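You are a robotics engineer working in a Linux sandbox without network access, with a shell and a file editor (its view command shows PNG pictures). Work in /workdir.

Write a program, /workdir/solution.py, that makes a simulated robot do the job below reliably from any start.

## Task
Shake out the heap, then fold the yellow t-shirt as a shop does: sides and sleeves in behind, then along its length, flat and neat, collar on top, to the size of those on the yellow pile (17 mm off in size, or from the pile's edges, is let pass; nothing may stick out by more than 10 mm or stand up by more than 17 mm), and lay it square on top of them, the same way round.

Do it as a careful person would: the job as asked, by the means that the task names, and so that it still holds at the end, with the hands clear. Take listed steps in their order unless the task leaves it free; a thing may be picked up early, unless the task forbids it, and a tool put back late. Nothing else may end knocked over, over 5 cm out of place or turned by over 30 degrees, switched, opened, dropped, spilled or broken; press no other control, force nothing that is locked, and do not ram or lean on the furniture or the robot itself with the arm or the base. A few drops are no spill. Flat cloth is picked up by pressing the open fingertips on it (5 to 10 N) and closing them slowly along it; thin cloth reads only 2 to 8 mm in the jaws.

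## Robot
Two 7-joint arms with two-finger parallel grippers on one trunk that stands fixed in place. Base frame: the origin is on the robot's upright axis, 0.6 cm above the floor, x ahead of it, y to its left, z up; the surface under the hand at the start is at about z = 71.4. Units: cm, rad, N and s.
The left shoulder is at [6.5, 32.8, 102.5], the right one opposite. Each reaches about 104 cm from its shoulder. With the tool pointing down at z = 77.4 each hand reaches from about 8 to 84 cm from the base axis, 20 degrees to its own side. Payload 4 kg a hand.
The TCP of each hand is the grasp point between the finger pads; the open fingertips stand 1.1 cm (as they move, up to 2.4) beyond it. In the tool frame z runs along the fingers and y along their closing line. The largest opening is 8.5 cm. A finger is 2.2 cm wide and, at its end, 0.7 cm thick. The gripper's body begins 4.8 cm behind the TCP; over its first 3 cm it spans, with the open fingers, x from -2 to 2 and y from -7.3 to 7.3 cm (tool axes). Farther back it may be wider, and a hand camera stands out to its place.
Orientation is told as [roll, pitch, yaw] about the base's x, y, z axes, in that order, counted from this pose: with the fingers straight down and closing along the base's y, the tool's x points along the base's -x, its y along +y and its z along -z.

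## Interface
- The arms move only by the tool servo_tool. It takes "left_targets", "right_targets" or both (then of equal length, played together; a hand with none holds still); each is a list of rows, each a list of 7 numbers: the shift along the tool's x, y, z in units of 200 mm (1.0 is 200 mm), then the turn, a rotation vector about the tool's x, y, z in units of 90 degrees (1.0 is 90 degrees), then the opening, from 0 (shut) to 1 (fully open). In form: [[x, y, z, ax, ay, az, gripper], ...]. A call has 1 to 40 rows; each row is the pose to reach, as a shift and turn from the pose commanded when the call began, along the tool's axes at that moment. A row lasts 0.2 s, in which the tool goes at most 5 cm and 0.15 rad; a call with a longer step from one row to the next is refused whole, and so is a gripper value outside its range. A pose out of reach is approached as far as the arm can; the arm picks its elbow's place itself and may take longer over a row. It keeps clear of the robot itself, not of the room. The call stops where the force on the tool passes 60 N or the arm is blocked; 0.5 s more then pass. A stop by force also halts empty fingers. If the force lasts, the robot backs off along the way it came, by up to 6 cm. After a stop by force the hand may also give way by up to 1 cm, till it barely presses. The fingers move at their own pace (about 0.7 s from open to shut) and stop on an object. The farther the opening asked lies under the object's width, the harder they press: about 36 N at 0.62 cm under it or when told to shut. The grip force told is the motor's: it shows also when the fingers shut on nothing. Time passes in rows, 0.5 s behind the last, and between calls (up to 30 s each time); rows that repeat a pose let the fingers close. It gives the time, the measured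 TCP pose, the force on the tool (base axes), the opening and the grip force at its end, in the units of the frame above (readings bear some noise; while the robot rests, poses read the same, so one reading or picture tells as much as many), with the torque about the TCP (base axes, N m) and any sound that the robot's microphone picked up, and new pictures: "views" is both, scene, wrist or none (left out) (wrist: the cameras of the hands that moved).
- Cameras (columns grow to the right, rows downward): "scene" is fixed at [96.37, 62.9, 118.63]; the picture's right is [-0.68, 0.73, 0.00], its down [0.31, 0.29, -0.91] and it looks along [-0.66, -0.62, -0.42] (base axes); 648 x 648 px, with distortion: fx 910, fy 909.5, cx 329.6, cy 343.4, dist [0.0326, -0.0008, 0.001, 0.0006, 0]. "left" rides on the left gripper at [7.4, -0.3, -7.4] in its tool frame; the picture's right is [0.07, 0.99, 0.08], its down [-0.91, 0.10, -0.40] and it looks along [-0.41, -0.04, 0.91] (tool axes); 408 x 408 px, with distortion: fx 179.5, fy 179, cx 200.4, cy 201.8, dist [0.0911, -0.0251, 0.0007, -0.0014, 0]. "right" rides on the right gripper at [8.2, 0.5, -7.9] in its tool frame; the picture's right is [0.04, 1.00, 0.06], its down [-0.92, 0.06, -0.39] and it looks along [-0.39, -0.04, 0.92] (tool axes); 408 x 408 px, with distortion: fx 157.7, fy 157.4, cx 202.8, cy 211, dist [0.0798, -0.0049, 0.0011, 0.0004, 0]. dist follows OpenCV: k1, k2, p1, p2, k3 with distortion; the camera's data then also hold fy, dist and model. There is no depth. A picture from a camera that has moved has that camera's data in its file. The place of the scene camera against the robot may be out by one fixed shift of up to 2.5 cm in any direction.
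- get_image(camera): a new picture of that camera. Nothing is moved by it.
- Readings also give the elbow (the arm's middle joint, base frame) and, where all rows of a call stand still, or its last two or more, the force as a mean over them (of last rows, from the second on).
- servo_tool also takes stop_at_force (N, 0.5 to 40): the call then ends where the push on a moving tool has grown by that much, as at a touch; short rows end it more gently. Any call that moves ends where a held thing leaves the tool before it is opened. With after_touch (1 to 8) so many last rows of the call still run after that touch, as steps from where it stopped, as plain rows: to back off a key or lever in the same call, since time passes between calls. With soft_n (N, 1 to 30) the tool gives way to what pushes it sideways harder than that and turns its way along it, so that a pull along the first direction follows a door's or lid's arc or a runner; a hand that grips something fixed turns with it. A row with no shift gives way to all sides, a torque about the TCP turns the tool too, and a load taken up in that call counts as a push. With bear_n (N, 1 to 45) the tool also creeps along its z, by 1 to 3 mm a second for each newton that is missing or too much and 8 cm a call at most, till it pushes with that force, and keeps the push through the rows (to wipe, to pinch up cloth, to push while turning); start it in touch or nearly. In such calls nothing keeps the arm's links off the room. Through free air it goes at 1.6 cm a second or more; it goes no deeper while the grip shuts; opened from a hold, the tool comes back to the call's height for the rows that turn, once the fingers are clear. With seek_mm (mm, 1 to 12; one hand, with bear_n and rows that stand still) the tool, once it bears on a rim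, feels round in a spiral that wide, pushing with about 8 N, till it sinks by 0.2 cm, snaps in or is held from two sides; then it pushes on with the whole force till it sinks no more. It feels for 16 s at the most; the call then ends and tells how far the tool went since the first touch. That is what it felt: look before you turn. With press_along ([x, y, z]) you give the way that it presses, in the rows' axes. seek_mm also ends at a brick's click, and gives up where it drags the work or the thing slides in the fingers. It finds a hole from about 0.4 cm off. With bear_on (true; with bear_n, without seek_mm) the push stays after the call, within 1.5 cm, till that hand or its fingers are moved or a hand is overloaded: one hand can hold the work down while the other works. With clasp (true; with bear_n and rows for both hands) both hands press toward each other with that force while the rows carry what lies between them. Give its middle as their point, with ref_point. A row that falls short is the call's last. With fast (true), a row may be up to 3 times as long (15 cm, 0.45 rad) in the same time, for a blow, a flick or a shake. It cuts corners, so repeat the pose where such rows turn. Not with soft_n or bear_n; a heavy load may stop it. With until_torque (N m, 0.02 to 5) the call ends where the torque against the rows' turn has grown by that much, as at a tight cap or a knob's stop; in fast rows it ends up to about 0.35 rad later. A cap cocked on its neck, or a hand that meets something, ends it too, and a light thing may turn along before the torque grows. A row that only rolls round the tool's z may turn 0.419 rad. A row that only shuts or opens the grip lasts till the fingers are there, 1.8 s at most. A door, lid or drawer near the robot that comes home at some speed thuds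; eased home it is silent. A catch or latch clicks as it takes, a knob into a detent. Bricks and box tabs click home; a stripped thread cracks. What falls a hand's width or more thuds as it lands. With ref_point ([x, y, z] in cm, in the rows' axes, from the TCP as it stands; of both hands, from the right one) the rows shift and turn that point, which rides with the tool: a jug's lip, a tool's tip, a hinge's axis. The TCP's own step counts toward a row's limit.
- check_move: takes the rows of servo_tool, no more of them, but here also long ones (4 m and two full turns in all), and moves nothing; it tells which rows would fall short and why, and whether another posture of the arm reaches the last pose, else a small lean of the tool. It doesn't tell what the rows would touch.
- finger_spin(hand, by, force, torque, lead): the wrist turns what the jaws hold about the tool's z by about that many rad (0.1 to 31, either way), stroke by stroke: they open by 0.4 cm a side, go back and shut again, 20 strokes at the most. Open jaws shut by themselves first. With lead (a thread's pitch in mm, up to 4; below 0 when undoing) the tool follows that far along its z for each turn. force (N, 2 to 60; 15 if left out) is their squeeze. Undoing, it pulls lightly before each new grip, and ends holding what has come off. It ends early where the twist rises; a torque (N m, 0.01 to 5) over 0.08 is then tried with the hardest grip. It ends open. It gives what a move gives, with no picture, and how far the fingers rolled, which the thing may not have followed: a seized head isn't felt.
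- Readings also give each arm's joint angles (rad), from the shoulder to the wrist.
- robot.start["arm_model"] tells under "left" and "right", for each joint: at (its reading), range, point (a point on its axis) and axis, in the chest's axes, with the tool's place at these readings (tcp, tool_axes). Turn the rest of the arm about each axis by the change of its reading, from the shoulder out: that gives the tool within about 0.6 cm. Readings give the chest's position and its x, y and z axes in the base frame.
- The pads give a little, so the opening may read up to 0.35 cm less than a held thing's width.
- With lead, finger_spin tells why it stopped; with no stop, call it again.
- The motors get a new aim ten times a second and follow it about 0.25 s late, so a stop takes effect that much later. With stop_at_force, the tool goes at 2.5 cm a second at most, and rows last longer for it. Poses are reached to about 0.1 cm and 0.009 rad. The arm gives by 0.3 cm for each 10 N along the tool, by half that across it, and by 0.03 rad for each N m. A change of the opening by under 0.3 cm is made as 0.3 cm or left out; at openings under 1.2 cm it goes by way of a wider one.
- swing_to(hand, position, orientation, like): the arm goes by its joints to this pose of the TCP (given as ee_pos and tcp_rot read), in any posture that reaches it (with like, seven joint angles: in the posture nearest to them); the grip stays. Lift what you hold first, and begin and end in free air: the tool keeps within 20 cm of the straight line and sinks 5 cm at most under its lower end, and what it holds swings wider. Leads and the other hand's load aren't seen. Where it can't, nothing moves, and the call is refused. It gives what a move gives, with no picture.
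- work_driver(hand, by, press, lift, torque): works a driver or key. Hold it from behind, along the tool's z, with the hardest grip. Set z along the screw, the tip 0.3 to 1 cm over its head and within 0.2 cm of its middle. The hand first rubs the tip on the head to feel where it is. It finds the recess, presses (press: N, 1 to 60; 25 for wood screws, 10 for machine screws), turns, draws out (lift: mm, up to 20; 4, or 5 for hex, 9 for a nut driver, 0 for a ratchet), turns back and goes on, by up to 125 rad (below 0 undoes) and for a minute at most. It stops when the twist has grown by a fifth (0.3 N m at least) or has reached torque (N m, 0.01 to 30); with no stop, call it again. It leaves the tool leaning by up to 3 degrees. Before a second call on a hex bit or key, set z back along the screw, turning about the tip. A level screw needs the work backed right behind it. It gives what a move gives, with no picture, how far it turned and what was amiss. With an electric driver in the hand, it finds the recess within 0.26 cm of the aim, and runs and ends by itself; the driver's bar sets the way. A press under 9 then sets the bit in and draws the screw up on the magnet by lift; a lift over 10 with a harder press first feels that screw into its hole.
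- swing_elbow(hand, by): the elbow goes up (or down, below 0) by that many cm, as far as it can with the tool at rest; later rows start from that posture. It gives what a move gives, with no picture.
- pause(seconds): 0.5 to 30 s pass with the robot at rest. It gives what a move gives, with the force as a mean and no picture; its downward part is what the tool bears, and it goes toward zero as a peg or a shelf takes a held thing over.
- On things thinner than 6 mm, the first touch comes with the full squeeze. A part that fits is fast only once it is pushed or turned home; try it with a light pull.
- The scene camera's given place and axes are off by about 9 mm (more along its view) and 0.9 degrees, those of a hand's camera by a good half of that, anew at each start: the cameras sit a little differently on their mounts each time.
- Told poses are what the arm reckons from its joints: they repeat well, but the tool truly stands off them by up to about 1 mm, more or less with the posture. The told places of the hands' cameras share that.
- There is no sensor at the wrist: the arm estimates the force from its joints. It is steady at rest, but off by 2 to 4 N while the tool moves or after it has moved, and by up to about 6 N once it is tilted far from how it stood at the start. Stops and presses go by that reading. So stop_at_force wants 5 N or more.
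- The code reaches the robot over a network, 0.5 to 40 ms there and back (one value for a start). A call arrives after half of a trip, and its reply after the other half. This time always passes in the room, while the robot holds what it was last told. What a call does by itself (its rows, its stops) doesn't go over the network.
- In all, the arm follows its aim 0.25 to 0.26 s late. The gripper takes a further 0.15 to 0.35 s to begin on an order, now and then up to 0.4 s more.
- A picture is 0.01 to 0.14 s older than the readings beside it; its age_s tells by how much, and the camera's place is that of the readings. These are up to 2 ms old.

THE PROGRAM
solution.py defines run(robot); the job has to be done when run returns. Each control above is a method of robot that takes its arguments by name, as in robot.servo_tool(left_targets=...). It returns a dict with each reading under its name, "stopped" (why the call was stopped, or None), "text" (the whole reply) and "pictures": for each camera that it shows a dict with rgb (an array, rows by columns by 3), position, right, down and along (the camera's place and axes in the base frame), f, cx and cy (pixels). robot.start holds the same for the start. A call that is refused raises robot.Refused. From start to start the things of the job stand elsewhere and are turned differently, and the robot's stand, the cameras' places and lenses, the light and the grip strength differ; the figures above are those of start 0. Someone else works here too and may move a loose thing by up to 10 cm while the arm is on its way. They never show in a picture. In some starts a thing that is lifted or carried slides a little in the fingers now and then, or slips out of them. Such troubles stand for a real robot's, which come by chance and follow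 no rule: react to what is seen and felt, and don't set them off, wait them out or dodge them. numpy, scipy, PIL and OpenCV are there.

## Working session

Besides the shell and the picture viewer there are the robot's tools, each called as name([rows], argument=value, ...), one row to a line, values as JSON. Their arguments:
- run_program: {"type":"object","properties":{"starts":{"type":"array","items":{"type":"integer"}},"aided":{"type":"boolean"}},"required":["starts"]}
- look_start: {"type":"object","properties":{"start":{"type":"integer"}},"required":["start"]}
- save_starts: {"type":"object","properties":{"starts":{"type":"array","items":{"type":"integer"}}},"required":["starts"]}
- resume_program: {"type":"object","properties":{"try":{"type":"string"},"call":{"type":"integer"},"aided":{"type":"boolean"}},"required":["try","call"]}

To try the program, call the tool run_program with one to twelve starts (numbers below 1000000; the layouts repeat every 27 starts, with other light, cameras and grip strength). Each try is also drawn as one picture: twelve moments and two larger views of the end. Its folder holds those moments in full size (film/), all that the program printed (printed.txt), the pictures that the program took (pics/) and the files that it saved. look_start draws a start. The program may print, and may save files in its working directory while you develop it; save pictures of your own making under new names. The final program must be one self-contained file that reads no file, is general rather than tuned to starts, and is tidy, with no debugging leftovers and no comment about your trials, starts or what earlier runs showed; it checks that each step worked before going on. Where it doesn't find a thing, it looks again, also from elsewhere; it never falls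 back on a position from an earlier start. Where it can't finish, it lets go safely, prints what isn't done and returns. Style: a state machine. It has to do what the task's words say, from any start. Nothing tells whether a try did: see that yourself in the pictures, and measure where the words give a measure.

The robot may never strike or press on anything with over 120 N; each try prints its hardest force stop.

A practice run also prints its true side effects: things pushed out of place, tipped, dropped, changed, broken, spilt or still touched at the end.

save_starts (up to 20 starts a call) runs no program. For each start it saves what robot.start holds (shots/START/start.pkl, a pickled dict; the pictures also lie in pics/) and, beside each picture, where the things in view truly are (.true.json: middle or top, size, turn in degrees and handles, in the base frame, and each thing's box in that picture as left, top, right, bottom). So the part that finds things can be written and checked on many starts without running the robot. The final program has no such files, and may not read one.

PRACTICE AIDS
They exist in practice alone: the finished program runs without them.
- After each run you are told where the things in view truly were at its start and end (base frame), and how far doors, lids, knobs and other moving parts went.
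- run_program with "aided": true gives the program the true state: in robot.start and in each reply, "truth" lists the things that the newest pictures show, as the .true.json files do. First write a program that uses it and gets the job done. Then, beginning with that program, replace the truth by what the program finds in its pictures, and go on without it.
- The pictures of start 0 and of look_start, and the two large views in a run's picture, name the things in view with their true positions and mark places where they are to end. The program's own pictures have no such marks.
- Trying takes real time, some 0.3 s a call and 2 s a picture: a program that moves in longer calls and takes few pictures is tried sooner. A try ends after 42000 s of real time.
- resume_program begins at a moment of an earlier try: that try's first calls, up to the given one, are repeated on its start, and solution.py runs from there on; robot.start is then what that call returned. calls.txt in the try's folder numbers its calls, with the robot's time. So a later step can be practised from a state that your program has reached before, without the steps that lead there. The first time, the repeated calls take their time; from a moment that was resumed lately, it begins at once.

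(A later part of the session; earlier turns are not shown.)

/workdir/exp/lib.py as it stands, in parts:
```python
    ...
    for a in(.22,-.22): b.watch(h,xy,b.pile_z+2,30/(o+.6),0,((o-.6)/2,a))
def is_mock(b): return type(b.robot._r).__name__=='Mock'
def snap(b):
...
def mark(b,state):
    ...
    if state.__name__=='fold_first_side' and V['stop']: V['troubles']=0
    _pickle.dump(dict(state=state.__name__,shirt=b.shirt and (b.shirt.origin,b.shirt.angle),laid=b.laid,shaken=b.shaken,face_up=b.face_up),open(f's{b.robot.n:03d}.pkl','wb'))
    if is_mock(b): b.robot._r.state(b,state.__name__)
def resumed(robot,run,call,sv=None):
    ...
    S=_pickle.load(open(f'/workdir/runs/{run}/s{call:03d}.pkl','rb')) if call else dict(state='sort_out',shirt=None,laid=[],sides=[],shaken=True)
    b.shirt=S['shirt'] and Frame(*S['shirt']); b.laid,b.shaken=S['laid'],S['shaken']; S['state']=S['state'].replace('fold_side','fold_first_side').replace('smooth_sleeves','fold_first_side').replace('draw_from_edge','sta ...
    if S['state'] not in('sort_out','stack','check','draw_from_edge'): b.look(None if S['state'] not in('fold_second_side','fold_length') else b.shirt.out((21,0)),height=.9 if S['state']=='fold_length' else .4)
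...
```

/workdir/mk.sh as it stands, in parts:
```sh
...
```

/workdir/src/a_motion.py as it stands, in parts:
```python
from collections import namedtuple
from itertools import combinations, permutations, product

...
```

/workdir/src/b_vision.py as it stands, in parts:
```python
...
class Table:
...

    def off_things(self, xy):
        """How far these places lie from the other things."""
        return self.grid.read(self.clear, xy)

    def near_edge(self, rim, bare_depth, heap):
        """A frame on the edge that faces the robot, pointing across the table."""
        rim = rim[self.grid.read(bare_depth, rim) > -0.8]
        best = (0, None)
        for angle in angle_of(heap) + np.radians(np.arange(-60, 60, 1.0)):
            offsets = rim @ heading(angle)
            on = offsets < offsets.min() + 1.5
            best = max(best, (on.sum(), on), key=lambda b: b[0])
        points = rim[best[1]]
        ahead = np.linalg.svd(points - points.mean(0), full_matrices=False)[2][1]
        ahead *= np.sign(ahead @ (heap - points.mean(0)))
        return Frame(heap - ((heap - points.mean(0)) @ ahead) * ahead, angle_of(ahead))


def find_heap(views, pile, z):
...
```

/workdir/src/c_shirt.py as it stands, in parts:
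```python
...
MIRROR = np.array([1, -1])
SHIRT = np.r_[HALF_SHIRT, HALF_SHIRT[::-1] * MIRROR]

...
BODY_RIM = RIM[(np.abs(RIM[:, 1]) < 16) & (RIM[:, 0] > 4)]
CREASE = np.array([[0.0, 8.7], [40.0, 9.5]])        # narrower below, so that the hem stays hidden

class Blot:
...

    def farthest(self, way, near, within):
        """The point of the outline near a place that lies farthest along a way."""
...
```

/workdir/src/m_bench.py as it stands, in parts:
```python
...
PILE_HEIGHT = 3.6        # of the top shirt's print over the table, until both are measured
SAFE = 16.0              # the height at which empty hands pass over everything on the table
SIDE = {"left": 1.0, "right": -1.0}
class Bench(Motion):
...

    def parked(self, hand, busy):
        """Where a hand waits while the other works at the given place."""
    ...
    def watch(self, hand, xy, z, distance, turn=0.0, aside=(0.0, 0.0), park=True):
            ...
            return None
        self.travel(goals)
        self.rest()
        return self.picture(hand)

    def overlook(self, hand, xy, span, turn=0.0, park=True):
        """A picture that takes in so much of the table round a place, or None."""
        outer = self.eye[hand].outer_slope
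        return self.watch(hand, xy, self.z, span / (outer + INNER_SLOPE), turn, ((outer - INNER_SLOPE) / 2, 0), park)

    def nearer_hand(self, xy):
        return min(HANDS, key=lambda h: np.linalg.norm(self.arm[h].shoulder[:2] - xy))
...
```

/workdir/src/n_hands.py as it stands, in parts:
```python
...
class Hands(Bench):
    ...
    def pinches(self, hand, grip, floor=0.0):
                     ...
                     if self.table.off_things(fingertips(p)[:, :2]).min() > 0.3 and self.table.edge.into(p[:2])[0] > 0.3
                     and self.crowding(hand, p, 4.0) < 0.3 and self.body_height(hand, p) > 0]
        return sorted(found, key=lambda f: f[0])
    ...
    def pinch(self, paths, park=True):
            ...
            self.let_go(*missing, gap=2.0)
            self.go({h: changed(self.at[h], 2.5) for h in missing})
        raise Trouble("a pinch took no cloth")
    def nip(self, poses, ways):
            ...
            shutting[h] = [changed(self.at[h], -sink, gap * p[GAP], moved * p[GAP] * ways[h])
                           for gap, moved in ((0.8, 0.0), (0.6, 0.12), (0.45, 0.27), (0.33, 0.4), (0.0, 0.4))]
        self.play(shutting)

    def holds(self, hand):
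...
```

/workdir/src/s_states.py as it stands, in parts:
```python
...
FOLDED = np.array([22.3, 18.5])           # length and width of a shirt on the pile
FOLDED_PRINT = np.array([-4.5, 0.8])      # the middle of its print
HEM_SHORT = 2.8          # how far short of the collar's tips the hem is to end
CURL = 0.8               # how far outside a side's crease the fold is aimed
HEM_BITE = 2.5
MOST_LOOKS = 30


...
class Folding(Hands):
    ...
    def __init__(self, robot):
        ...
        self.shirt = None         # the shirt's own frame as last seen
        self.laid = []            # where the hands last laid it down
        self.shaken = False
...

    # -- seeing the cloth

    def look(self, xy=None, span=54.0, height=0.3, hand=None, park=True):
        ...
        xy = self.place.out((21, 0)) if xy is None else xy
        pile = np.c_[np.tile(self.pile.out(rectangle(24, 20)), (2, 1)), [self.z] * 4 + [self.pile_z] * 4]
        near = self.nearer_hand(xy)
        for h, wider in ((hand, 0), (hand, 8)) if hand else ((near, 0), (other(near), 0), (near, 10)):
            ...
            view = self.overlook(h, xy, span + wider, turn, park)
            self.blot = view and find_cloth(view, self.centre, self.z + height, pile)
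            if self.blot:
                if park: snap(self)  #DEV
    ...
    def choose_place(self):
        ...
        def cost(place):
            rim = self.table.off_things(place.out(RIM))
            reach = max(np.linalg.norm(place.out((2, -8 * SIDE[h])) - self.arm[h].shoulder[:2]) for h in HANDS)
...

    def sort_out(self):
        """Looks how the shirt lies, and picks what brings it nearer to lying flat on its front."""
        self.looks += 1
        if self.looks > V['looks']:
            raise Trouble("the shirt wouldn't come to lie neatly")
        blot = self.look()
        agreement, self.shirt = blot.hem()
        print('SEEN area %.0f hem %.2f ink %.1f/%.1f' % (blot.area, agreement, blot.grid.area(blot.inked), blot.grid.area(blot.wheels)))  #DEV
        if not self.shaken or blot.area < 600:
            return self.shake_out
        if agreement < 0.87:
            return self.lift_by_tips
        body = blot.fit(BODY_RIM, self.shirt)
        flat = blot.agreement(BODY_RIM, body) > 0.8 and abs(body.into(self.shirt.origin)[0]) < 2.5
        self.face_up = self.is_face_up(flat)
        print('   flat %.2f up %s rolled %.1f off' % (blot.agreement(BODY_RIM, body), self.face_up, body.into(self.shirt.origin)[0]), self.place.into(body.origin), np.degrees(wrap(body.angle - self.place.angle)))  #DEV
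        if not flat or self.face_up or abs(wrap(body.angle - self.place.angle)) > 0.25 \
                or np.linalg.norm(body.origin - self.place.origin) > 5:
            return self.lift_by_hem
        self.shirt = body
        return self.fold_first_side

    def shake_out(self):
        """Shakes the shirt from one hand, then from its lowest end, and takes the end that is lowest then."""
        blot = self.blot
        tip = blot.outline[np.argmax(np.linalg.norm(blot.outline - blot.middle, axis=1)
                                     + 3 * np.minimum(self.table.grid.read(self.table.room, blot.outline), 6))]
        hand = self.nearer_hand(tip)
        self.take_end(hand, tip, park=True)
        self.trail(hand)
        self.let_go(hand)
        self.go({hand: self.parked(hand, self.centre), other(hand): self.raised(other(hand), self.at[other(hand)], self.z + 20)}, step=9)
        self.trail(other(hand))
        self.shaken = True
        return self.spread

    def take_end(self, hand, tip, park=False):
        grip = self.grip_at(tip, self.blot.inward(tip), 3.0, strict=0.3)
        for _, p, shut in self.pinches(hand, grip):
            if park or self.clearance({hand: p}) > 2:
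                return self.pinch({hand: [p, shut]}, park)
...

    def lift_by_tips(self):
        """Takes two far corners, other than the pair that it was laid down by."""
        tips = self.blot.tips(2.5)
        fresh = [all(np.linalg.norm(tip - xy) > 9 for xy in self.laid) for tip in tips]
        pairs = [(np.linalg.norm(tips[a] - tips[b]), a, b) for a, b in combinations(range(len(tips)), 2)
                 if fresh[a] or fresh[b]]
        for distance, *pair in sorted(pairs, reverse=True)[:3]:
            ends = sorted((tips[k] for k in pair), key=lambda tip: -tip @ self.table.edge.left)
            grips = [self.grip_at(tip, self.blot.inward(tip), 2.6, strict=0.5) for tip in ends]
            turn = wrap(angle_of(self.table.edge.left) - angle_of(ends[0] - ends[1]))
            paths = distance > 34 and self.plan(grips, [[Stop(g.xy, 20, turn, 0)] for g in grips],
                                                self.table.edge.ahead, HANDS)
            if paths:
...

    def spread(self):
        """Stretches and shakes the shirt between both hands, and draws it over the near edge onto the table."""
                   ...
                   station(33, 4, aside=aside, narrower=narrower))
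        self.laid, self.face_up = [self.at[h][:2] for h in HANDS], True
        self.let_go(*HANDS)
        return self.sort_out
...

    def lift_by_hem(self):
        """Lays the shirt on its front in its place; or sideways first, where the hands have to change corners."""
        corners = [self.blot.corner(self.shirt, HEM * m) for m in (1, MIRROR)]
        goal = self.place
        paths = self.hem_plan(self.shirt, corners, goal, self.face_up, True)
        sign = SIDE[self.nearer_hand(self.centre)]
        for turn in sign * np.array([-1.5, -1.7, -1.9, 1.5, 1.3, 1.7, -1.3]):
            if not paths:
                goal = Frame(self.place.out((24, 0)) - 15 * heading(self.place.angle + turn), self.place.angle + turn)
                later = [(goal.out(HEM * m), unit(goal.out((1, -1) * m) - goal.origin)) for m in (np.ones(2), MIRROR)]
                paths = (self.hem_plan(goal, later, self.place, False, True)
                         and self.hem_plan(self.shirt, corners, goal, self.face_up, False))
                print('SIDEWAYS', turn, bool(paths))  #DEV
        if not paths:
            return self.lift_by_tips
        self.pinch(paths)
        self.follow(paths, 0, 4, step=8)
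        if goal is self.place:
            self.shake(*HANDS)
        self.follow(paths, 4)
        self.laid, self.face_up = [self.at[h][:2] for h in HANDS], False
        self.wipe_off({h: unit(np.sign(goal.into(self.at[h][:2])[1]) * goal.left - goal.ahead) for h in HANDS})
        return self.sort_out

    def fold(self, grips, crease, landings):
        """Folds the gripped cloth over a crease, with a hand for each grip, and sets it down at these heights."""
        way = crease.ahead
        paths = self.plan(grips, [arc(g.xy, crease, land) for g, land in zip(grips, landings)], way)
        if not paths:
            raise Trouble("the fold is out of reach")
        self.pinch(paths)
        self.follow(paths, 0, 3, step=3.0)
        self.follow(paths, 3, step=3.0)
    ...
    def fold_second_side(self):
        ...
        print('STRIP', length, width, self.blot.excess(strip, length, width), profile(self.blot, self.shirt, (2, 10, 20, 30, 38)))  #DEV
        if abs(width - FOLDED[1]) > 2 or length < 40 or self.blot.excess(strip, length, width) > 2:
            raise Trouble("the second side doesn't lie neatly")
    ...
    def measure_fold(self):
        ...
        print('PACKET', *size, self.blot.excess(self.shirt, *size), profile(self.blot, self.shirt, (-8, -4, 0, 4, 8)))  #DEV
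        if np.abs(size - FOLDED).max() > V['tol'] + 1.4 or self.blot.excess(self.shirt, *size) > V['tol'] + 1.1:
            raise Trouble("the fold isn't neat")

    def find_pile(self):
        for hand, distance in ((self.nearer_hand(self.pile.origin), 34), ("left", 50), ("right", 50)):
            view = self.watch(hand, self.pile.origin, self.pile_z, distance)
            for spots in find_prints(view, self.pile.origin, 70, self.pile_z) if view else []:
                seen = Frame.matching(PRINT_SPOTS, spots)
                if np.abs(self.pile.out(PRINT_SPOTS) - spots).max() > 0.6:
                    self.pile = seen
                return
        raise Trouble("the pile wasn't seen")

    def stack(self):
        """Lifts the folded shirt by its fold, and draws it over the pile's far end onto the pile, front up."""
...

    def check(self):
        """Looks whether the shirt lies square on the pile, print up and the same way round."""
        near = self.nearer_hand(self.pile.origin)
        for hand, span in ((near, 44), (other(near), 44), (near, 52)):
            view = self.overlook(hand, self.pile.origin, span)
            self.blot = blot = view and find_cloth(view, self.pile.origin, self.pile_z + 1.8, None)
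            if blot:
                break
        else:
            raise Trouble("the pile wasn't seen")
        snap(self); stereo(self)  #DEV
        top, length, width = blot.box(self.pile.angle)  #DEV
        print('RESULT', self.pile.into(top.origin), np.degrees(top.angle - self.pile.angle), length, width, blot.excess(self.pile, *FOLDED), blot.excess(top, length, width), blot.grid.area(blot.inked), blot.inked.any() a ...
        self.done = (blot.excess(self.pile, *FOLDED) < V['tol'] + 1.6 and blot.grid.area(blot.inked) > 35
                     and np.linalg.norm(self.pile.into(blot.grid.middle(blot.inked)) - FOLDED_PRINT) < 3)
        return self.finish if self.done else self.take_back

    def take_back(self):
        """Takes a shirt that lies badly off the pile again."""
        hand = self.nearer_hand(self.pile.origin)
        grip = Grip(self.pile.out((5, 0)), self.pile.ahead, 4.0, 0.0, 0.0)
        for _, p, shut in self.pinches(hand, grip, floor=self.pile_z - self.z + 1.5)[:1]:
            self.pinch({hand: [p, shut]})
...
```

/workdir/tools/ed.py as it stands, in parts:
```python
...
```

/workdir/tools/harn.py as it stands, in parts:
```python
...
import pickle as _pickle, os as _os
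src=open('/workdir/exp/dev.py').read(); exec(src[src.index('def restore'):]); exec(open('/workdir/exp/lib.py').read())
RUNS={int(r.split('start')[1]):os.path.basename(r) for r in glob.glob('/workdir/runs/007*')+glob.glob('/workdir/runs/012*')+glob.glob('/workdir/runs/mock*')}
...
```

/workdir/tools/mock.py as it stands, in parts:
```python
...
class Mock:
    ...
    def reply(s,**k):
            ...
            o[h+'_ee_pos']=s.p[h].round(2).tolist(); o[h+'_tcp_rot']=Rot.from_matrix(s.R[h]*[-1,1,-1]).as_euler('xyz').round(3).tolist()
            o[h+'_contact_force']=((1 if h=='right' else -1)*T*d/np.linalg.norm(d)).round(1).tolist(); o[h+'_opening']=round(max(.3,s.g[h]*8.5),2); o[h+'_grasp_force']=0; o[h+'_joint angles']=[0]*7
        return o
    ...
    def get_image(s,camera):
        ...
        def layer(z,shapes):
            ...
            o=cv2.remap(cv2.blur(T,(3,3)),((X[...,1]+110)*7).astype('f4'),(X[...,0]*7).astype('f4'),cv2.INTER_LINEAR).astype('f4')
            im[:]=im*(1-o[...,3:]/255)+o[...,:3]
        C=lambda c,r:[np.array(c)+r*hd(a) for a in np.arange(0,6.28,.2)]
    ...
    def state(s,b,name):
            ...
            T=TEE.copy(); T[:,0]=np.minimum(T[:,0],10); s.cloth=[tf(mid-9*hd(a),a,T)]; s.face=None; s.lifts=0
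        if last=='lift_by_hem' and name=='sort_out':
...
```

```bash
cd /workdir && cat > /tmp/pol3.py <<'E'
exec(open('/workdir/tools/common.py').read())
A=pickle.load(open('/tmp/diag.pkl','rb'))
for d in A:
    B=Blot(Grid(d['centre'],(84,84),.2),d['mask'],d['inked'],d['wheels']); l,r=d['laid']
    t=d['truth'][:,:2]; chir=np.sign(across(t[0]-t[1])@(B.middle-t[0]))
    if d['hem']>=.87:
        if d['inked'].any(): print('T',d['name'],chir,'%.0f %.1f'%(B.grid.area(d['inked']),B.grid.area(d['wheels'])))
        continue
    F=Frame((l+r)/2,angle_of(l-r)-np.pi/2); o=F.into(B.outline)
    ends=[B.outline[(s*o[:,1]+o[:,0]).argmax()] for s in(1,-1)]
    hems=[(np.abs(B.inside(np.linspace(e,t,30)[3:-2])).max(),np.linalg.norm(t-e),e,t) for e in ends for t in B.tips(2.5) if 25<np.linalg.norm(t-e)<34 and F.into(t)[0]<-15]
    if hems:
        h=min(hems,key=lambda h:h[0])
        if h[0]<1.9: print('H',d['name'],chir,'%.0f %.1f'%(B.grid.area(d['inked']),B.grid.area(d['wheels'])),'bent %.1f len %.1f'%h[:2],Frame(*d['E']).into(h[2]),Frame(*d['E']).into(h[3]),[np.linalg.norm(t[:2]-p,axis=1).min().round(1) for p in h[2:]])
E
python3 /tmp/pol3.py | sed 's/np.float64//g' | sort
```

```text
H 13_12#96 1.0 0 0.0 bent 0.4 len 29.3 [34.87 12.95] [7.84 1.65] [(0.8), (1.3)]
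H 13_8#192 1.0 0 0.0 bent 1.8 len 28.6 [ 34.23 -19.13] [ 7.26 -9.71] [(1.8), (3.3)]
H 13_8#212 -1.0 0 0.0 bent 0.9 len 28.1 [ 34.08 -22.53] [11.25 -6.1 ] [(1.5), (4.1)]
H 13_9#169 -1.0 55 5.4 bent 0.9 len 27.1 [33.85 19.87] [ 7.79 27.22] [(5.0), (1.0)]
H 18_13#191 1.0 0 0.0 bent 0.9 len 29.6 [35.41 23.2 ] [10.73  6.96] [(4.0), (3.1)]
H 18_17#212 -1.0 7 0.5 bent 1.7 len 28.5 [34.83 18.68] [11.74  1.98] [(1.7), (0.3)]
H 18_21#217 -1.0 17 2.6 bent 1.6 len 31.0 [35.81 24.7 ] [10.08  7.46] [(3.2), (3.7)]
H 18_3#244 -1.0 0 0.0 bent 0.6 len 29.3 [34.71 21.57] [10.43  5.18] [(2.3), (2.2)]
H 18_7#150 1.0 0 0.0 bent 1.3 len 28.7 [ 32.78 -33.92] [  6.94 -21.53] [(4.0), (6.7)]
H 19_11#143 1.0 0 0.0 bent 1.2 len 27.8 [36.08 21.25] [ 9.32 28.89] [(2.1), (0.7)]
H 19_15#331 -1.0 0 0.0 bent 0.7 len 27.3 [ 34.93 -28.78] [  8.1  -23.99] [(3.0), (0.6)]
H 19_18#342 1.0 17 3.0 bent 1.3 len 31.9 [ 33.16 -32.33] [  5.84 -15.79] [(2.3), (1.7)]
H 19_19#248 -1.0 0 0.0 bent 0.8 len 33.8 [32.18 15.64] [ 9.75 -9.62] [(2.4), (7.8)]
H 19_19#293 -1.0 0 0.0 bent 1.4 len 32.3 [36.02 15.58] [10.36 -4.07] [(1.6), (5.0)]
H 19_22#120 -1.0 0 0.0 bent 0.3 len 29.2 [ 34.62 -26.95] [  8.66 -13.66] [(1.9), (0.7)]
H 19_22#140 -1.0 0 0.0 bent 1.0 len 29.7 [ 34.81 -27.35] [13.8  -6.35] [(2.2), (0.9)]
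H 19_23#251 1.0 0 0.0 bent 1.6 len 31.0 [34.91 18.77] [8.51 2.57] [(9.4), (9.7)]
H 19_24#169 -1.0 0 0.0 bent 1.9 len 27.0 [ 34.51 -25.38] [ 10.52 -12.89] [(3.9), (5.9)]
H 19_24#189 -1.0 0 0.0 bent 1.1 len 30.6 [ 32.07 -25.35] [ 8.27 -6.16] [(3.3), (4.3)]
H 19_24#210 -1.0 0 0.0 bent 1.8 len 29.2 [ 34.79 -25.94] [15.26 -4.27] [(3.4), (3.8)]
H 19_24#255 -1.0 0 0.0 bent 1.9 len 30.3 [ 35.18 -27.1 ] [  9.59 -10.81] [(1.7), (4.4)]
H 19_31#150 1.0 0 0.0 bent 1.0 len 30.5 [33.66 24.99] [ 7.15 10.01] [(1.7), (1.5)]
H 19_35#196 -1.0 0 0.0 bent 1.7 len 31.2 [35.01 20.94] [ 5.02 12.49] [(0.8), (1.1)]
T 13_12#208 1.0 9 0.0
T 13_26#158 1.0 14 0.0
T 18_14#144 -1.0 36 5.9
T 18_3#121 -1.0 9 4.0
T 18_5#104 -1.0 8 1.6
T 18_5#206 -1.0 16 3.5
T 18_6#99 -1.0 30 6.3
T 19_18#99 1.0 15 0.0
T 19_19#142 1.0 11 0.0
T 19_24#320 -1.0 50 10.5
T 19_25#122 1.0 5 0.0
T 19_31#390 1.0 11 0.0
```

```bash
cd /workdir && cat > /tmp/e3.py <<'E'
exec(open('/workdir/tools/ed.py').read())
# ---- vision: relief
open(B,'a').write('''

def relief(views, grid, levels):
    """For each cell, the level at which the grain of the cloth matches best between the views."""
    def blurred(image, by):
        return cv2.GaussianBlur(image, (0, 0), by)

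    def likeness(a, b):
        ab, aa, bb = (blurred(image, 1 / grid.cell) for image in (a * b, a * a, b * b))
        return ab / np.sqrt(aa * bb + 1e-6)

    grains = []
    for view in views:
        shade = np.log(view.rgb[..., :2].mean(2, dtype=np.float32) + 4)
        grain = blurred(shade, 0.6) - blurred(shade, 2.5)
        grains.append(grain / np.sqrt(blurred(grain * grain, 3) + 1e-5))
    matches = []
    for z in levels:
        drawn = [grid.draw(view, z, grain)[0] for view, grain in zip(views, grains)]
        matches.append(sum(likeness(*pair) for pair in combinations(drawn, 2)))
    return levels[np.argmax(matches, 0)]
''')
sub(C,'CREASE = np.array([[0.0, 8.7], [40.0, 9.5]])','CREASE = np.array([[0.0, 8.4], [40.0, 9.1]])')
sub(C,'''    def farthest(self''','''    def bend(self, a, b):
        """How far the outline strays from the straight line between two of its points."""
        return np.abs(self.inside(np.linspace(a, b, 30)[3:-2])).max()

    def farthest(self''')
# ---- bench
sub(M,'''    def parked(self''','''    def off_things(self, xy):
        """How far these places lie from the other things, with a margin round the pile."""
        beyond = np.abs(self.pile.into(xy)) - PILE_BOUNDS / 2
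        off_pile = np.linalg.norm(np.maximum(beyond, 0), axis=-1) + np.minimum(beyond.max(-1), 0)
        return np.minimum(self.table.off_things(xy), off_pile)

    def follow_pile(self, view, least):
        """Tells whether the view shows the pile, and takes its place from there if that differs by so much."""
        for spots in find_prints(view, self.pile.origin, 56, self.pile_z):
            off = np.linalg.norm(self.pile.out(PRINT_SPOTS) - spots, axis=1).max()
            if off < 15:
                if off > least:
                    print('PILE MOVED', off)  #DEV
                    self.pile = Frame.matching(PRINT_SPOTS, spots)
                return True
        return False

    def parked(self''')
sub(M,'SAFE = 16.0 ','PILE_BOUNDS = np.array([24.5, 20.5])\nSAFE = 16.0 ')
sub(M,'''        self.travel(goals)
        self.rest()
''','''        self.travel(goals)
        for h in goals:
            if abs(self.reading[h + "_joint angles"][1] - self.arm[h].joints(goals[h])[1]) > 0.55:
                print('POSTURE', h, self.reading[h + "_joint angles"])  #DEV
                with suppress(self.robot.Refused):
                    self.swing(h, goals[h])
        self.rest()
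''')
sub(A,'from itertools import','from contextlib import suppress\nfrom itertools import')
between(M,'    def overlook(self','    def nearer_hand','''    def overlook(self, hand, xy, span, turn=0.0, park=True, aside=0.0):
        """A picture that takes in so much of the table round a place, or None."""
        outer = self.eye[hand].outer_slope
        return self.watch(hand, xy, self.z, span / (outer + INNER_SLOPE), turn, ((outer - INNER_SLOPE) / 2, aside), park)

''')
for f in (N,S):
    s=open(f).read().replace('self.table.off_things','self.off_things'); open(f,'w').write(s)
sub(N,'self.crowding(hand, p, 4.0) < 0.3','self.crowding(hand, p, 4.6) < 0.3')
sub(N,'''(0.33, 0.4), (0.0, 0.4))]
''','''(0.33, 0.4), (0.0, 0.4))]
            shutting[h].append(changed(shutting[h][-1], 1.0))
''')
sub(N,'changed(self.at[h], 2.5) for h in missing','changed(self.at[h], 2.0) for h in missing')
# ---- states
between(S,'        self.laid = []  ','    # -- seeing the cloth','''        self.laid = None          # the frame between the hands that have just spread it on the table
        self.corners = []         # (tip, way inward) of the two corners to take next
        self.shaken = False
        self.face_up = True
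        self.troubles = 0
        self.done = False

    def work(self, state):
        """Runs the states; after a step that fails, the shirt is put down and looked at anew."""
        while state:
            mark(self, state)  #DEV
            try:
                state = state()
            except (Trouble, self.robot.Refused) as trouble:
                print(f"{state.__name__}: {trouble}")
                self.troubles += 1
                if state == self.finish:
                    return
                state = self.finish if self.place is None or self.troubles > V['troubles'] else self.recover
            if state in (self.shake_out, self.lift_by_tips, self.lift_by_hem) and self.reading["time"] > V['seconds']:
                state = self.finish

''')
sub(S,'''        pile = np.c_[np.tile(self.pile.out(rectangle(24, 20)), (2, 1)), [self.z] * 4 + [self.pile_z] * 4]
''','')
sub(S,'''            self.blot = view and find_cloth(view, self.centre, self.z + height, pile)
''','''            if view is None:
                continue
            self.follow_pile(view, 2.5)
            pile = np.c_[np.tile(self.pile.out(rectangle(24, 20)), (2, 1)), [self.z] * 4 + [self.pile_z] * 4]
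            self.blot = find_cloth(view, self.centre, self.z + height, pile)
''')
between(S,'    def sort_out(self):','    def shake_out(self):','''    def sort_out(self):
        """Looks how the shirt lies, and picks what brings it nearer to lying flat on its front."""
        laid, self.laid = self.laid, None
        blot = self.look()
        if self.off_things(self.place.out(RIM)).min() < 1:
            self.place = self.choose_place()
        agreement, self.shirt = blot.hem()
        print('SEEN area %.0f hem %.2f ink %.1f/%.1f' % (blot.area, agreement, blot.grid.area(blot.inked), blot.grid.area(blot.wheels)))  #DEV
        if not self.shaken or blot.area < 500:
            return self.shake_out
        if agreement < 0.87:
            return self.pick_corners(laid) if laid else self.shake_out
        body = blot.fit(BODY_RIM, self.shirt)
        flat = blot.agreement(BODY_RIM, body) > 0.8 and abs(body.into(self.shirt.origin)[0]) < 2.5
        self.face_up = self.is_face_up(flat)
        print('   flat %.2f up %s rolled %.1f off' % (blot.agreement(BODY_RIM, body), self.face_up, body.into(self.shirt.origin)[0]), self.place.into(body.origin), np.degrees(wrap(body.angle - self.place.angle)))  #DEV
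        if not flat or self.face_up or abs(wrap(body.angle - self.place.angle)) > 0.25 \\
                or np.linalg.norm(body.origin - self.place.origin) > 5:
            self.corners = [blot.corner(self.shirt, xy) for xy in HEM_CORNERS]
            return self.lift_by_hem
        self.shirt = body
        return self.fold_first_side

    def pick_corners(self, laid):
        """Picks the ends of a straight edge as long as the hem, or else those of the longest diagonal."""
        blot = self.blot
        x, y = laid.into(blot.outline).T
        ends = [blot.outline[np.argmax(x + side * y)] for side in (1, -1)]
        edges = [(end, tip) for end, tip in product(ends, blot.tips(2.5))
                 if 25 < np.linalg.norm(tip - end) < 34 and laid.into(tip)[0] < -15 and blot.bend(end, tip) < 1.85]
        if edges:
            a, b = min(edges, key=lambda edge: blot.bend(*edge))
            if across(b - a) @ (blot.middle - a) < 0:
                a, b = b, a
            self.shirt = Frame((a + b) / 2, angle_of(across(b - a)))
            self.face_up = self.is_face_up(blot.area > 1250)
        else:
            a, b = max(product(ends, blot.outline[x < x.min() + 2.5]), key=lambda pair: np.linalg.norm(pair[0] - pair[1]))
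        self.corners = [(tip, blot.inward(tip)) for tip in (a, b)]
        print('PICK', bool(edges), laid.into(a), laid.into(b))  #DEV
        return self.lift_by_hem if edges else self.lift_by_tips if np.linalg.norm(a - b) > 40 else self.shake_out

''')
between(S,'    def lift_by_tips(self):','    def spread(self):','''    def lift_by_tips(self):
        """Takes the two corners that were picked, to spread the shirt between them."""
        edge = self.table.edge
        grips = [self.grip_at(*corner, 2.6, strict=0.5) for corner in sorted(self.corners, key=lambda c: -c[0] @ edge.left)]
        turn = wrap(angle_of(edge.left) - angle_of(grips[0].xy - grips[1].xy))
        paths = self.plan(grips, [[Stop(g.xy, 20, turn, 0)] for g in grips], edge.ahead, HANDS)
        if not paths:
            return self.shake_out
        self.pinch(paths)
        return self.spread

''')
sub(S,'''        self.laid, self.face_up = [self.at[h][:2] for h in HANDS], True
''','''        self.laid, self.face_up = Frame(lane.out((33, aside)), lane.angle), True
''')
between(S,'    def lift_by_hem(self):','    def fold(self','''    def lift_by_hem(self):
        """Lays the shirt on its front in its place; or sideways first, where the hands have to change corners."""
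        goal = self.place
        paths = self.hem_plan(self.shirt, self.corners, goal, self.face_up, True)
        sign = SIDE[self.nearer_hand(self.centre)]
        for turn in sign * np.array([-1.5, -1.7, -1.9, 1.5, 1.3, 1.7, -1.3]):
            if not paths:
                goal = Frame(self.place.out((24, 0)) - 15 * heading(self.place.angle + turn), self.place.angle + turn)
                later = [(goal.out(xy), unit(goal.ahead - np.sign(xy[1]) * goal.left)) for xy in HEM_CORNERS]
                paths = (self.hem_plan(goal, later, self.place, False, True)
                         and self.hem_plan(self.shirt, self.corners, goal, self.face_up, False))
                print('SIDEWAYS', turn, bool(paths))  #DEV
        if not paths:
            return self.shake_out
        self.pinch(paths)
        self.follow(paths, 0, 4, step=8)
        if goal is self.place:
            self.shake(*HANDS)
        self.follow(paths, 4)
        self.shirt, self.face_up = goal, False
        self.wipe_off({h: unit(np.sign(goal.into(self.at[h][:2])[1]) * goal.left - goal.ahead) for h in HANDS})
        return self.sort_out if goal is self.place else self.change_corners

    def change_corners(self):
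        """Finds the hem's corners where they have just been laid."""
        blot = self.look()
        self.corners = [blot.corner(self.shirt, xy) for xy in HEM_CORNERS]
        off = np.linalg.norm(self.shirt.into([tip for tip, _ in self.corners]) - HEM_CORNERS, axis=1)
        print('CORNERS', off)  #DEV
        return self.lift_by_hem if off.max() < 4 else self.sort_out

''')
sub(C,'SHIRT = np.r_[HALF','HEM_CORNERS = np.array([HEM, HEM * MIRROR])\nSHIRT = np.r_[HALF')
sub(S,'if abs(width - FOLDED[1]) > 2 or','if abs(width - CREASE[:, 1].sum()) > 2 or')
sub(S,'if np.abs(size - FOLDED).max() >','if np.abs(size + SETTLING - FOLDED).max() >')
sub(S,'HEM_SHORT = 2.8 ','SETTLING = np.array([0.3, 0.5])           # how much longer and wider it gets on its way there\nHEM_SHORT = 1.3 ')
sub(S,'MOST_LOOKS = 30\n','')
between(S,'    def find_pile(self):','    def stack(self):','''    def find_pile(self):
        for hand, distance in ((self.nearer_hand(self.pile.origin), 34), ("left", 50), ("right", 50)):
            view = self.watch(hand, self.pile.origin, self.pile_z, distance)
            if view and self.follow_pile(view, 0.7):
                return
        raise Trouble("the pile wasn't seen")

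''')
between(S,'    def check(self):','    def take_back(self):','''    def check(self):
        """Looks whether the shirt lies flat and square on the pile, print up and the same way round."""
        near = self.nearer_hand(self.pile.origin)
        for hand, wider in ((near, 0), (other(near), 0), (near, 8)):
            views = [self.overlook(hand, self.pile.origin, span + wider, aside=aside)
                     for span, aside in ((44, 0), (36, 0.2), (36, -0.2))]
            self.blot = blot = all(views) and find_cloth(views[0], self.pile.origin, self.pile_z + 2.0, None)
            if blot:
                break
        else:
            raise Trouble("the pile wasn't seen")
        top, *size = blot.box(self.pile.angle)
        grid = Grid(self.pile.origin, FOLDED - 2.5, 0.25, self.pile.angle)
        usual, highest = np.percentile(relief(views, grid, self.pile_z + np.arange(0, 8, 0.1)), [50, 97]) - self.pile_z
        print('RESULT', self.pile.into(top.origin), np.degrees(top.angle - self.pile.angle), *size, blot.excess(self.pile, *FOLDED), blot.excess(top, *size), 'HEIGHT', usual + self.pile_z - self.z, highest + self.pile_z - self.z, blot.grid.area(blot.inked), blot.inked.any() and self.pile.into(blot.grid.middle(blot.inked)), profile(blot, self.pile, (-8, -4, 0, 4, 8)))  #DEV
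        self.done = (blot.excess(self.pile, *FOLDED) < V['tol'] + 1.6 and highest - usual < V['tol'] + 1.6
                     and blot.grid.area(blot.inked) > 35
                     and np.linalg.norm(self.pile.into(blot.grid.middle(blot.inked)) - FOLDED_PRINT) < 3)
        if self.done and V['pat']: pat(self, grid, relief(views, grid, self.pile_z + np.arange(0, 8, 0.1)))  #DEV
        return self.finish if self.done else self.take_back

''')
sub(S,'FOLDED_PRINT = np.array([-4.5, 0.8])','FOLDED_PRINT = np.array([-3.5, 0.8])')
L='/workdir/exp/lib.py'
between(L,'V=dict(','def is_mock','''V=dict(seconds=600,troubles=12,in2=3.2,short=1.3,land2=1.9,toe4=.3,wide4=1,aside4=5.0,bite4=3.0,thick4=.5,more4=.9,land4=1.8,up4=((3, 7, 0.2), (10, 16, 0.4), (17, 25, 0.5)),down4=((-15, 23, 0.5), (-15, 19.0, 0.5), (-3, 13, 0.65), (4, 6, 0.85)),tol=0,stop=0,pat=1)
def pat(b,grid,H):
    k=np.unravel_index(np.argmax(cv2.GaussianBlur(H,(0,0),4)),H.shape); xy=grid.points[k].astype(float); h=b.nearer_hand(xy)
    p=set_down(pose(xy,0,b.pile.angle,gap=3.0),H[k]); b.travel({h:p}); b.go({h:changed(p,2)},{h:p,'step':1})
    b.play({h:[p]*8},bear_n=6); b.go({h:changed(p,5)},step=2); print('PAT',b.pile.into(xy)); b.overlook(h,b.pile.origin,44)
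''')
sub(L,'laid=b.laid,','laid=b.laid and (b.laid.origin,b.laid.angle),corners=b.corners,')
sub(L,"b.laid,b.shaken=S['laid'],S['shaken'];","b.laid,b.shaken=Frame(*S['laid']) if 'corners' in S and S['laid'] else None,S['shaken']; b.corners=S.get('corners');")
K='/workdir/tools/mock.py'
sub(K,"""        if last=='lift_by_hem' and name=='sort_out':
            d=b.laid[0]-b.laid[1]; an=np.arctan2(d[1],d[0])+np.pi/2; mid=(b.laid[0]+b.laid[1])/2
            if hd(an)@(b.centre-mid)<0: an+=np.pi
            s.lifts+=1; s.pose=(mid+19.9*hd(an),an)""","""        if last=='lift_by_hem' and name in('sort_out','change_corners'):
            s.lifts+=1; s.pose=(b.shirt.out((21.5,0)),b.shirt.angle)""")
sub(K,"o[h+'_joint angles']=[0]*7","o[h+'_joint angles']=[.4]*7")
E
python3 /tmp/e3.py && ./mk.sh f2 && OMP_NUM_THREADS=1 python3 tools/mock.py $(seq 0 26)
```

```text
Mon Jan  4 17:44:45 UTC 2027
0 t=374 cpu=15 finish 42 0.47 20 1.12 20 1.57 20 1.12 20 0.78 20 1.45 20 1.20 20 0.69 20 take_back: the shirt didn't lie neatly on the pile sort_out: the shirt wasn't seen sort_out: the shirt wasn't seen sort_out: the shirt wasn't seen sort_out: the 
1 t=371 cpu=15 finish 42 0.48 20 0.70 20 1.91 20 0.70 20 0.85 20 1.08 20 1.36 20 0.68 20 take_back: the shirt didn't lie neatly on the pile sort_out: the shirt wasn't seen sort_out: the shirt wasn't seen sort_out: the shirt wasn't seen sort_out: the 
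2 t=372 cpu=14 finish 42 0.46 20 0.52 20 2.72 20 0.52 20 0.47 20 2.02 20 1.68 20 0.77 20 take_back: the shirt didn't lie neatly on the pile sort_out: the shirt wasn't seen sort_out: the shirt wasn't seen sort_out: the shirt wasn't seen sort_out: the 
3 t=364 cpu=15 finish 42 0.46 20 0.68 20 1.69 20 0.68 20 0.68 20 1.73 20 1.34 20 0.68 20 take_back: the shirt didn't lie neatly on the pile sort_out: the shirt wasn't seen sort_out: the shirt wasn't seen sort_out: the shirt wasn't seen sort_out: the 
4 t=366 cpu=15 finish 42 0.46 20 0.52 20 2.02 20 0.52 20 0.51 20 1.85 20 1.59 20 0.71 20 take_back: the shirt didn't lie neatly on the pile sort_out: the shirt wasn't seen sort_out: the shirt wasn't seen sort_out: the shirt wasn't seen sort_out: the 
5 t=366 cpu=15 finish 42 0.46 20 1.26 20 7.04 20 1.26 20 0.47 20 1.28 20 4.95 20 0.96 20 take_back: the shirt didn't lie neatly on the pile sort_out: the shirt wasn't seen sort_out: the shirt wasn't seen sort_out: the shirt wasn't seen sort_out: the 
6 t=377 cpu=15 finish 42 0.48 20 0.62 20 2.30 20 0.61 20 0.66 20 1.52 20 1.65 20 0.68 20 take_back: the shirt didn't lie neatly on the pile sort_out: the shirt wasn't seen sort_out: the shirt wasn't seen sort_out: the shirt wasn't seen sort_out: the 
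7 t=360 cpu=15 finish 42 0.46 20 0.60 20 2.03 20 0.60 20 0.70 20 1.44 20 1.43 20 0.68 20 take_back: the shirt didn't lie neatly on the pile sort_out: the shirt wasn't seen sort_out: the shirt wasn't seen sort_out: the shirt wasn't seen sort_out: the 
8 t=362 cpu=16 finish 42 0.47 20 0.61 20 2.32 20 0.61 20 0.55 20 1.68 20 1.99 20 0.78 20 take_back: the shirt didn't lie neatly on the pile sort_out: the shirt wasn't seen sort_out: the shirt wasn't seen sort_out: the shirt wasn't seen sort_out: the 
9 t=352 cpu=15 finish 42 0.45 20 0.60 20 0.87 20 0.60 20 0.57 20 1.52 20 0.98 20 0.68 20 take_back: the shirt didn't lie neatly on the pile sort_out: the shirt wasn't seen sort_out: the shirt wasn't seen sort_out: the shirt wasn't seen sort_out: the 
10 t=372 cpu=15 finish 42 0.47 20 0.52 20 2.03 20 0.52 20 0.53 20 1.60 20 1.55 20 0.68 20 take_back: the shirt didn't lie neatly on the pile sort_out: the shirt wasn't seen sort_out: the shirt wasn't seen sort_out: the shirt wasn't seen sort_out: the
11 t=365 cpu=15 finish 42 0.45 20 0.59 20 1.13 20 0.59 20 0.57 20 1.43 20 0.93 20 0.67 20 take_back: the shirt didn't lie neatly on the pile sort_out: the shirt wasn't seen sort_out: the shirt wasn't seen sort_out: the shirt wasn't seen sort_out: the
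12 t=373 cpu=14 finish 42 0.47 20 0.53 20 3.68 20 0.53 20 0.45 20 1.99 20 2.37 20 0.78 20 take_back: the shirt didn't lie neatly on the pile sort_out: the shirt wasn't seen sort_out: the shirt wasn't seen sort_out: the shirt wasn't seen sort_out: the
13 t=364 cpu=15 finish 42 0.45 20 0.52 20 1.64 20 0.53 20 0.40 20 2.67 20 1.35 20 0.71 20 take_back: the shirt didn't lie neatly on the pile sort_out: the shirt wasn't seen sort_out: the shirt wasn't seen sort_out: the shirt wasn't seen sort_out: the
14 t=375 cpu=15 finish 42 0.46 20 0.53 20 2.04 20 0.53 20 0.54 20 1.74 20 1.62 20 0.68 20 take_back: the shirt didn't lie neatly on the pile sort_out: the shirt wasn't seen sort_out: the shirt wasn't seen sort_out: the shirt wasn't seen sort_out: the
15 t=363 cpu=15 finish 42 0.46 20 0.52 20 2.82 20 0.52 20 0.43 20 2.03 20 1.81 20 0.77 20 take_back: the shirt didn't lie neatly on the pile sort_out: the shirt wasn't seen sort_out: the shirt wasn't seen sort_out: the shirt wasn't seen sort_out: the
16 t=354 cpu=17 finish 42 0.46 20 0.85 20 0.86 20 0.91 20 0.52 20 1.29 20 1.03 20 0.68 20 take_back: the shirt didn't lie neatly on the pile sort_out: the shirt wasn't seen sort_out: the shirt wasn't seen sort_out: the shirt wasn't seen sort_out: the
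17 t=357 cpu=15 finish 42 0.44 20 0.53 20 1.64 20 0.53 20 0.55 20 1.61 20 1.15 20 0.67 20 take_back: the shirt didn't lie neatly on the pile sort_out: the shirt wasn't seen sort_out: the shirt wasn't seen sort_out: the shirt wasn't seen sort_out: the
18 t=356 cpu=15 finish 42 0.46 20 0.52 20 2.22 20 0.52 20 0.47 20 1.89 20 1.58 20 0.70 20 take_back: the shirt didn't lie neatly on the pile sort_out: the shirt wasn't seen sort_out: the shirt wasn't seen sort_out: the shirt wasn't seen sort_out: the
19 t=362 cpu=17 finish 42 0.46 20 0.88 20 1.73 20 0.94 20 0.69 20 2.08 20 1.49 20 0.69 20 take_back: the shirt didn't lie neatly on the pile sort_out: the shirt wasn't seen sort_out: the shirt wasn't seen sort_out: the shirt wasn't seen sort_out: the
20 t=434 cpu=15 finish 42 0.46 20 0.52 20 2.90 20 0.52 20 0.47 20 2.13 20 2.09 20 0.75 20 take_back: the shirt didn't lie neatly on the pile sort_out: the shirt wasn't seen sort_out: the shirt wasn't seen sort_out: the shirt wasn't seen sort_out: the
21 t=379 cpu=15 finish 42 0.47 20 0.52 20 3.57 20 0.52 20 0.42 20 2.14 20 2.20 20 0.75 20 take_back: the shirt didn't lie neatly on the pile sort_out: the shirt wasn't seen sort_out: the shirt wasn't seen sort_out: the shirt wasn't seen sort_out: the
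22 t=351 cpu=16 finish 42 0.44 20 0.52 20 0.90 20 0.52 20 0.50 20 1.50 20 0.96 20 0.67 20 take_back: the shirt didn't lie neatly on the pile sort_out: the shirt wasn't seen sort_out: the shirt wasn't seen sort_out: the shirt wasn't seen sort_out: the
23 t=351 cpu=16 finish 42 0.46 20 2.01 20 1.15 20 2.01 20 0.56 20 1.64 20 1.41 20 0.69 20 take_back: the shirt didn't lie neatly on the pile sort_out: the shirt wasn't seen sort_out: the shirt wasn't seen sort_out: the shirt wasn't seen sort_out: the
24 t=359 cpu=16 finish 42 0.46 20 1.06 20 1.23 20 1.06 20 0.58 20 2.38 20 1.43 20 0.69 20 take_back: the shirt didn't lie neatly on the pile sort_out: the shirt wasn't seen sort_out: the shirt wasn't seen sort_out: the shirt wasn't seen sort_out: the
25 t=361 cpu=15 finish 42 0.47 20 2.09 20 1.22 20 2.09 20 0.68 20 1.90 20 1.39 20 0.69 20 take_back: the shirt didn't lie neatly on the pile sort_out: the shirt wasn't seen sort_out: the shirt wasn't seen sort_out: the shirt wasn't seen sort_out: the
26 t=365 cpu=16 finish 42 0.47 20 0.68 20 1.55 20 0.68 20 0.64 20 1.28 20 1.21 20 0.77 20 take_back: the shirt didn't lie neatly on the pile sort_out: the shirt wasn't seen sort_out: the shirt wasn't seen sort_out: the shirt wasn't seen sort_out: the
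```

```bash
cd /workdir && python3 - <<'E'
exec(open('/workdir/tools/ed.py').read())
K='/workdir/tools/mock.py'
sub(K,"+o[...,:3]\n","+o[...,:3]*(1+.05*np.sin(X[...,:1]*3.1+2*np.sin(X[...,1:2]*.9))*np.sin(X[...,1:2]*2.7+2*np.sin(X[...,:1]*.7))*(z>s.z+2))\n")
E
OMP_NUM_THREADS=1 python3 tools/mock.py 0 5; grep -E "RESULT|PAT|POSTURE" /tmp/mock/0/log.txt | cut -c1-200; mkdir -p old/v20; cp src/*.py exp/lib.py old/v20/
```

```text
0 t=288 cpu=13 finish 17 0.47 20 1.12 20 1.57 20 1.12 20 0.78 20 1.45 20 1.27 20 0.69 20
5 t=279 cpu=12 finish 17 0.46 20 1.26 20 7.04 20 1.26 20 0.47 20 1.27 20 4.95 20 0.91 20
POSTURE left [0.4, 0.4, 0.4, 0.4, 0.4, 0.4, 0.4]
POSTURE left [0.4, 0.4, 0.4, 0.4, 0.4, 0.4, 0.4]
POSTURE left [0.4, 0.4, 0.4, 0.4, 0.4, 0.4, 0.4]
POSTURE left [0.4, 0.4, 0.4, 0.4, 0.4, 0.4, 0.4]
POSTURE right [0.4, 0.4, 0.4, 0.4, 0.4, 0.4, 0.4]
RESULT [0.15 0.  ] 0.13874290910695858 20.293945957381542 16.863152595847545 -0.7155303837139524 0.1136646570792621 HEIGHT 3.6571056878403567 3.6571056878403567 59.960000000000015 [-3.28  0.54] [(-8, 
PAT [-9.63  8.  ]
```

```bash
cd /workdir && sed -i 's/seconds=600/seconds=500/' exp/lib.py && ./mk.sh f2
```

```text
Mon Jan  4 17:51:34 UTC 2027
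```

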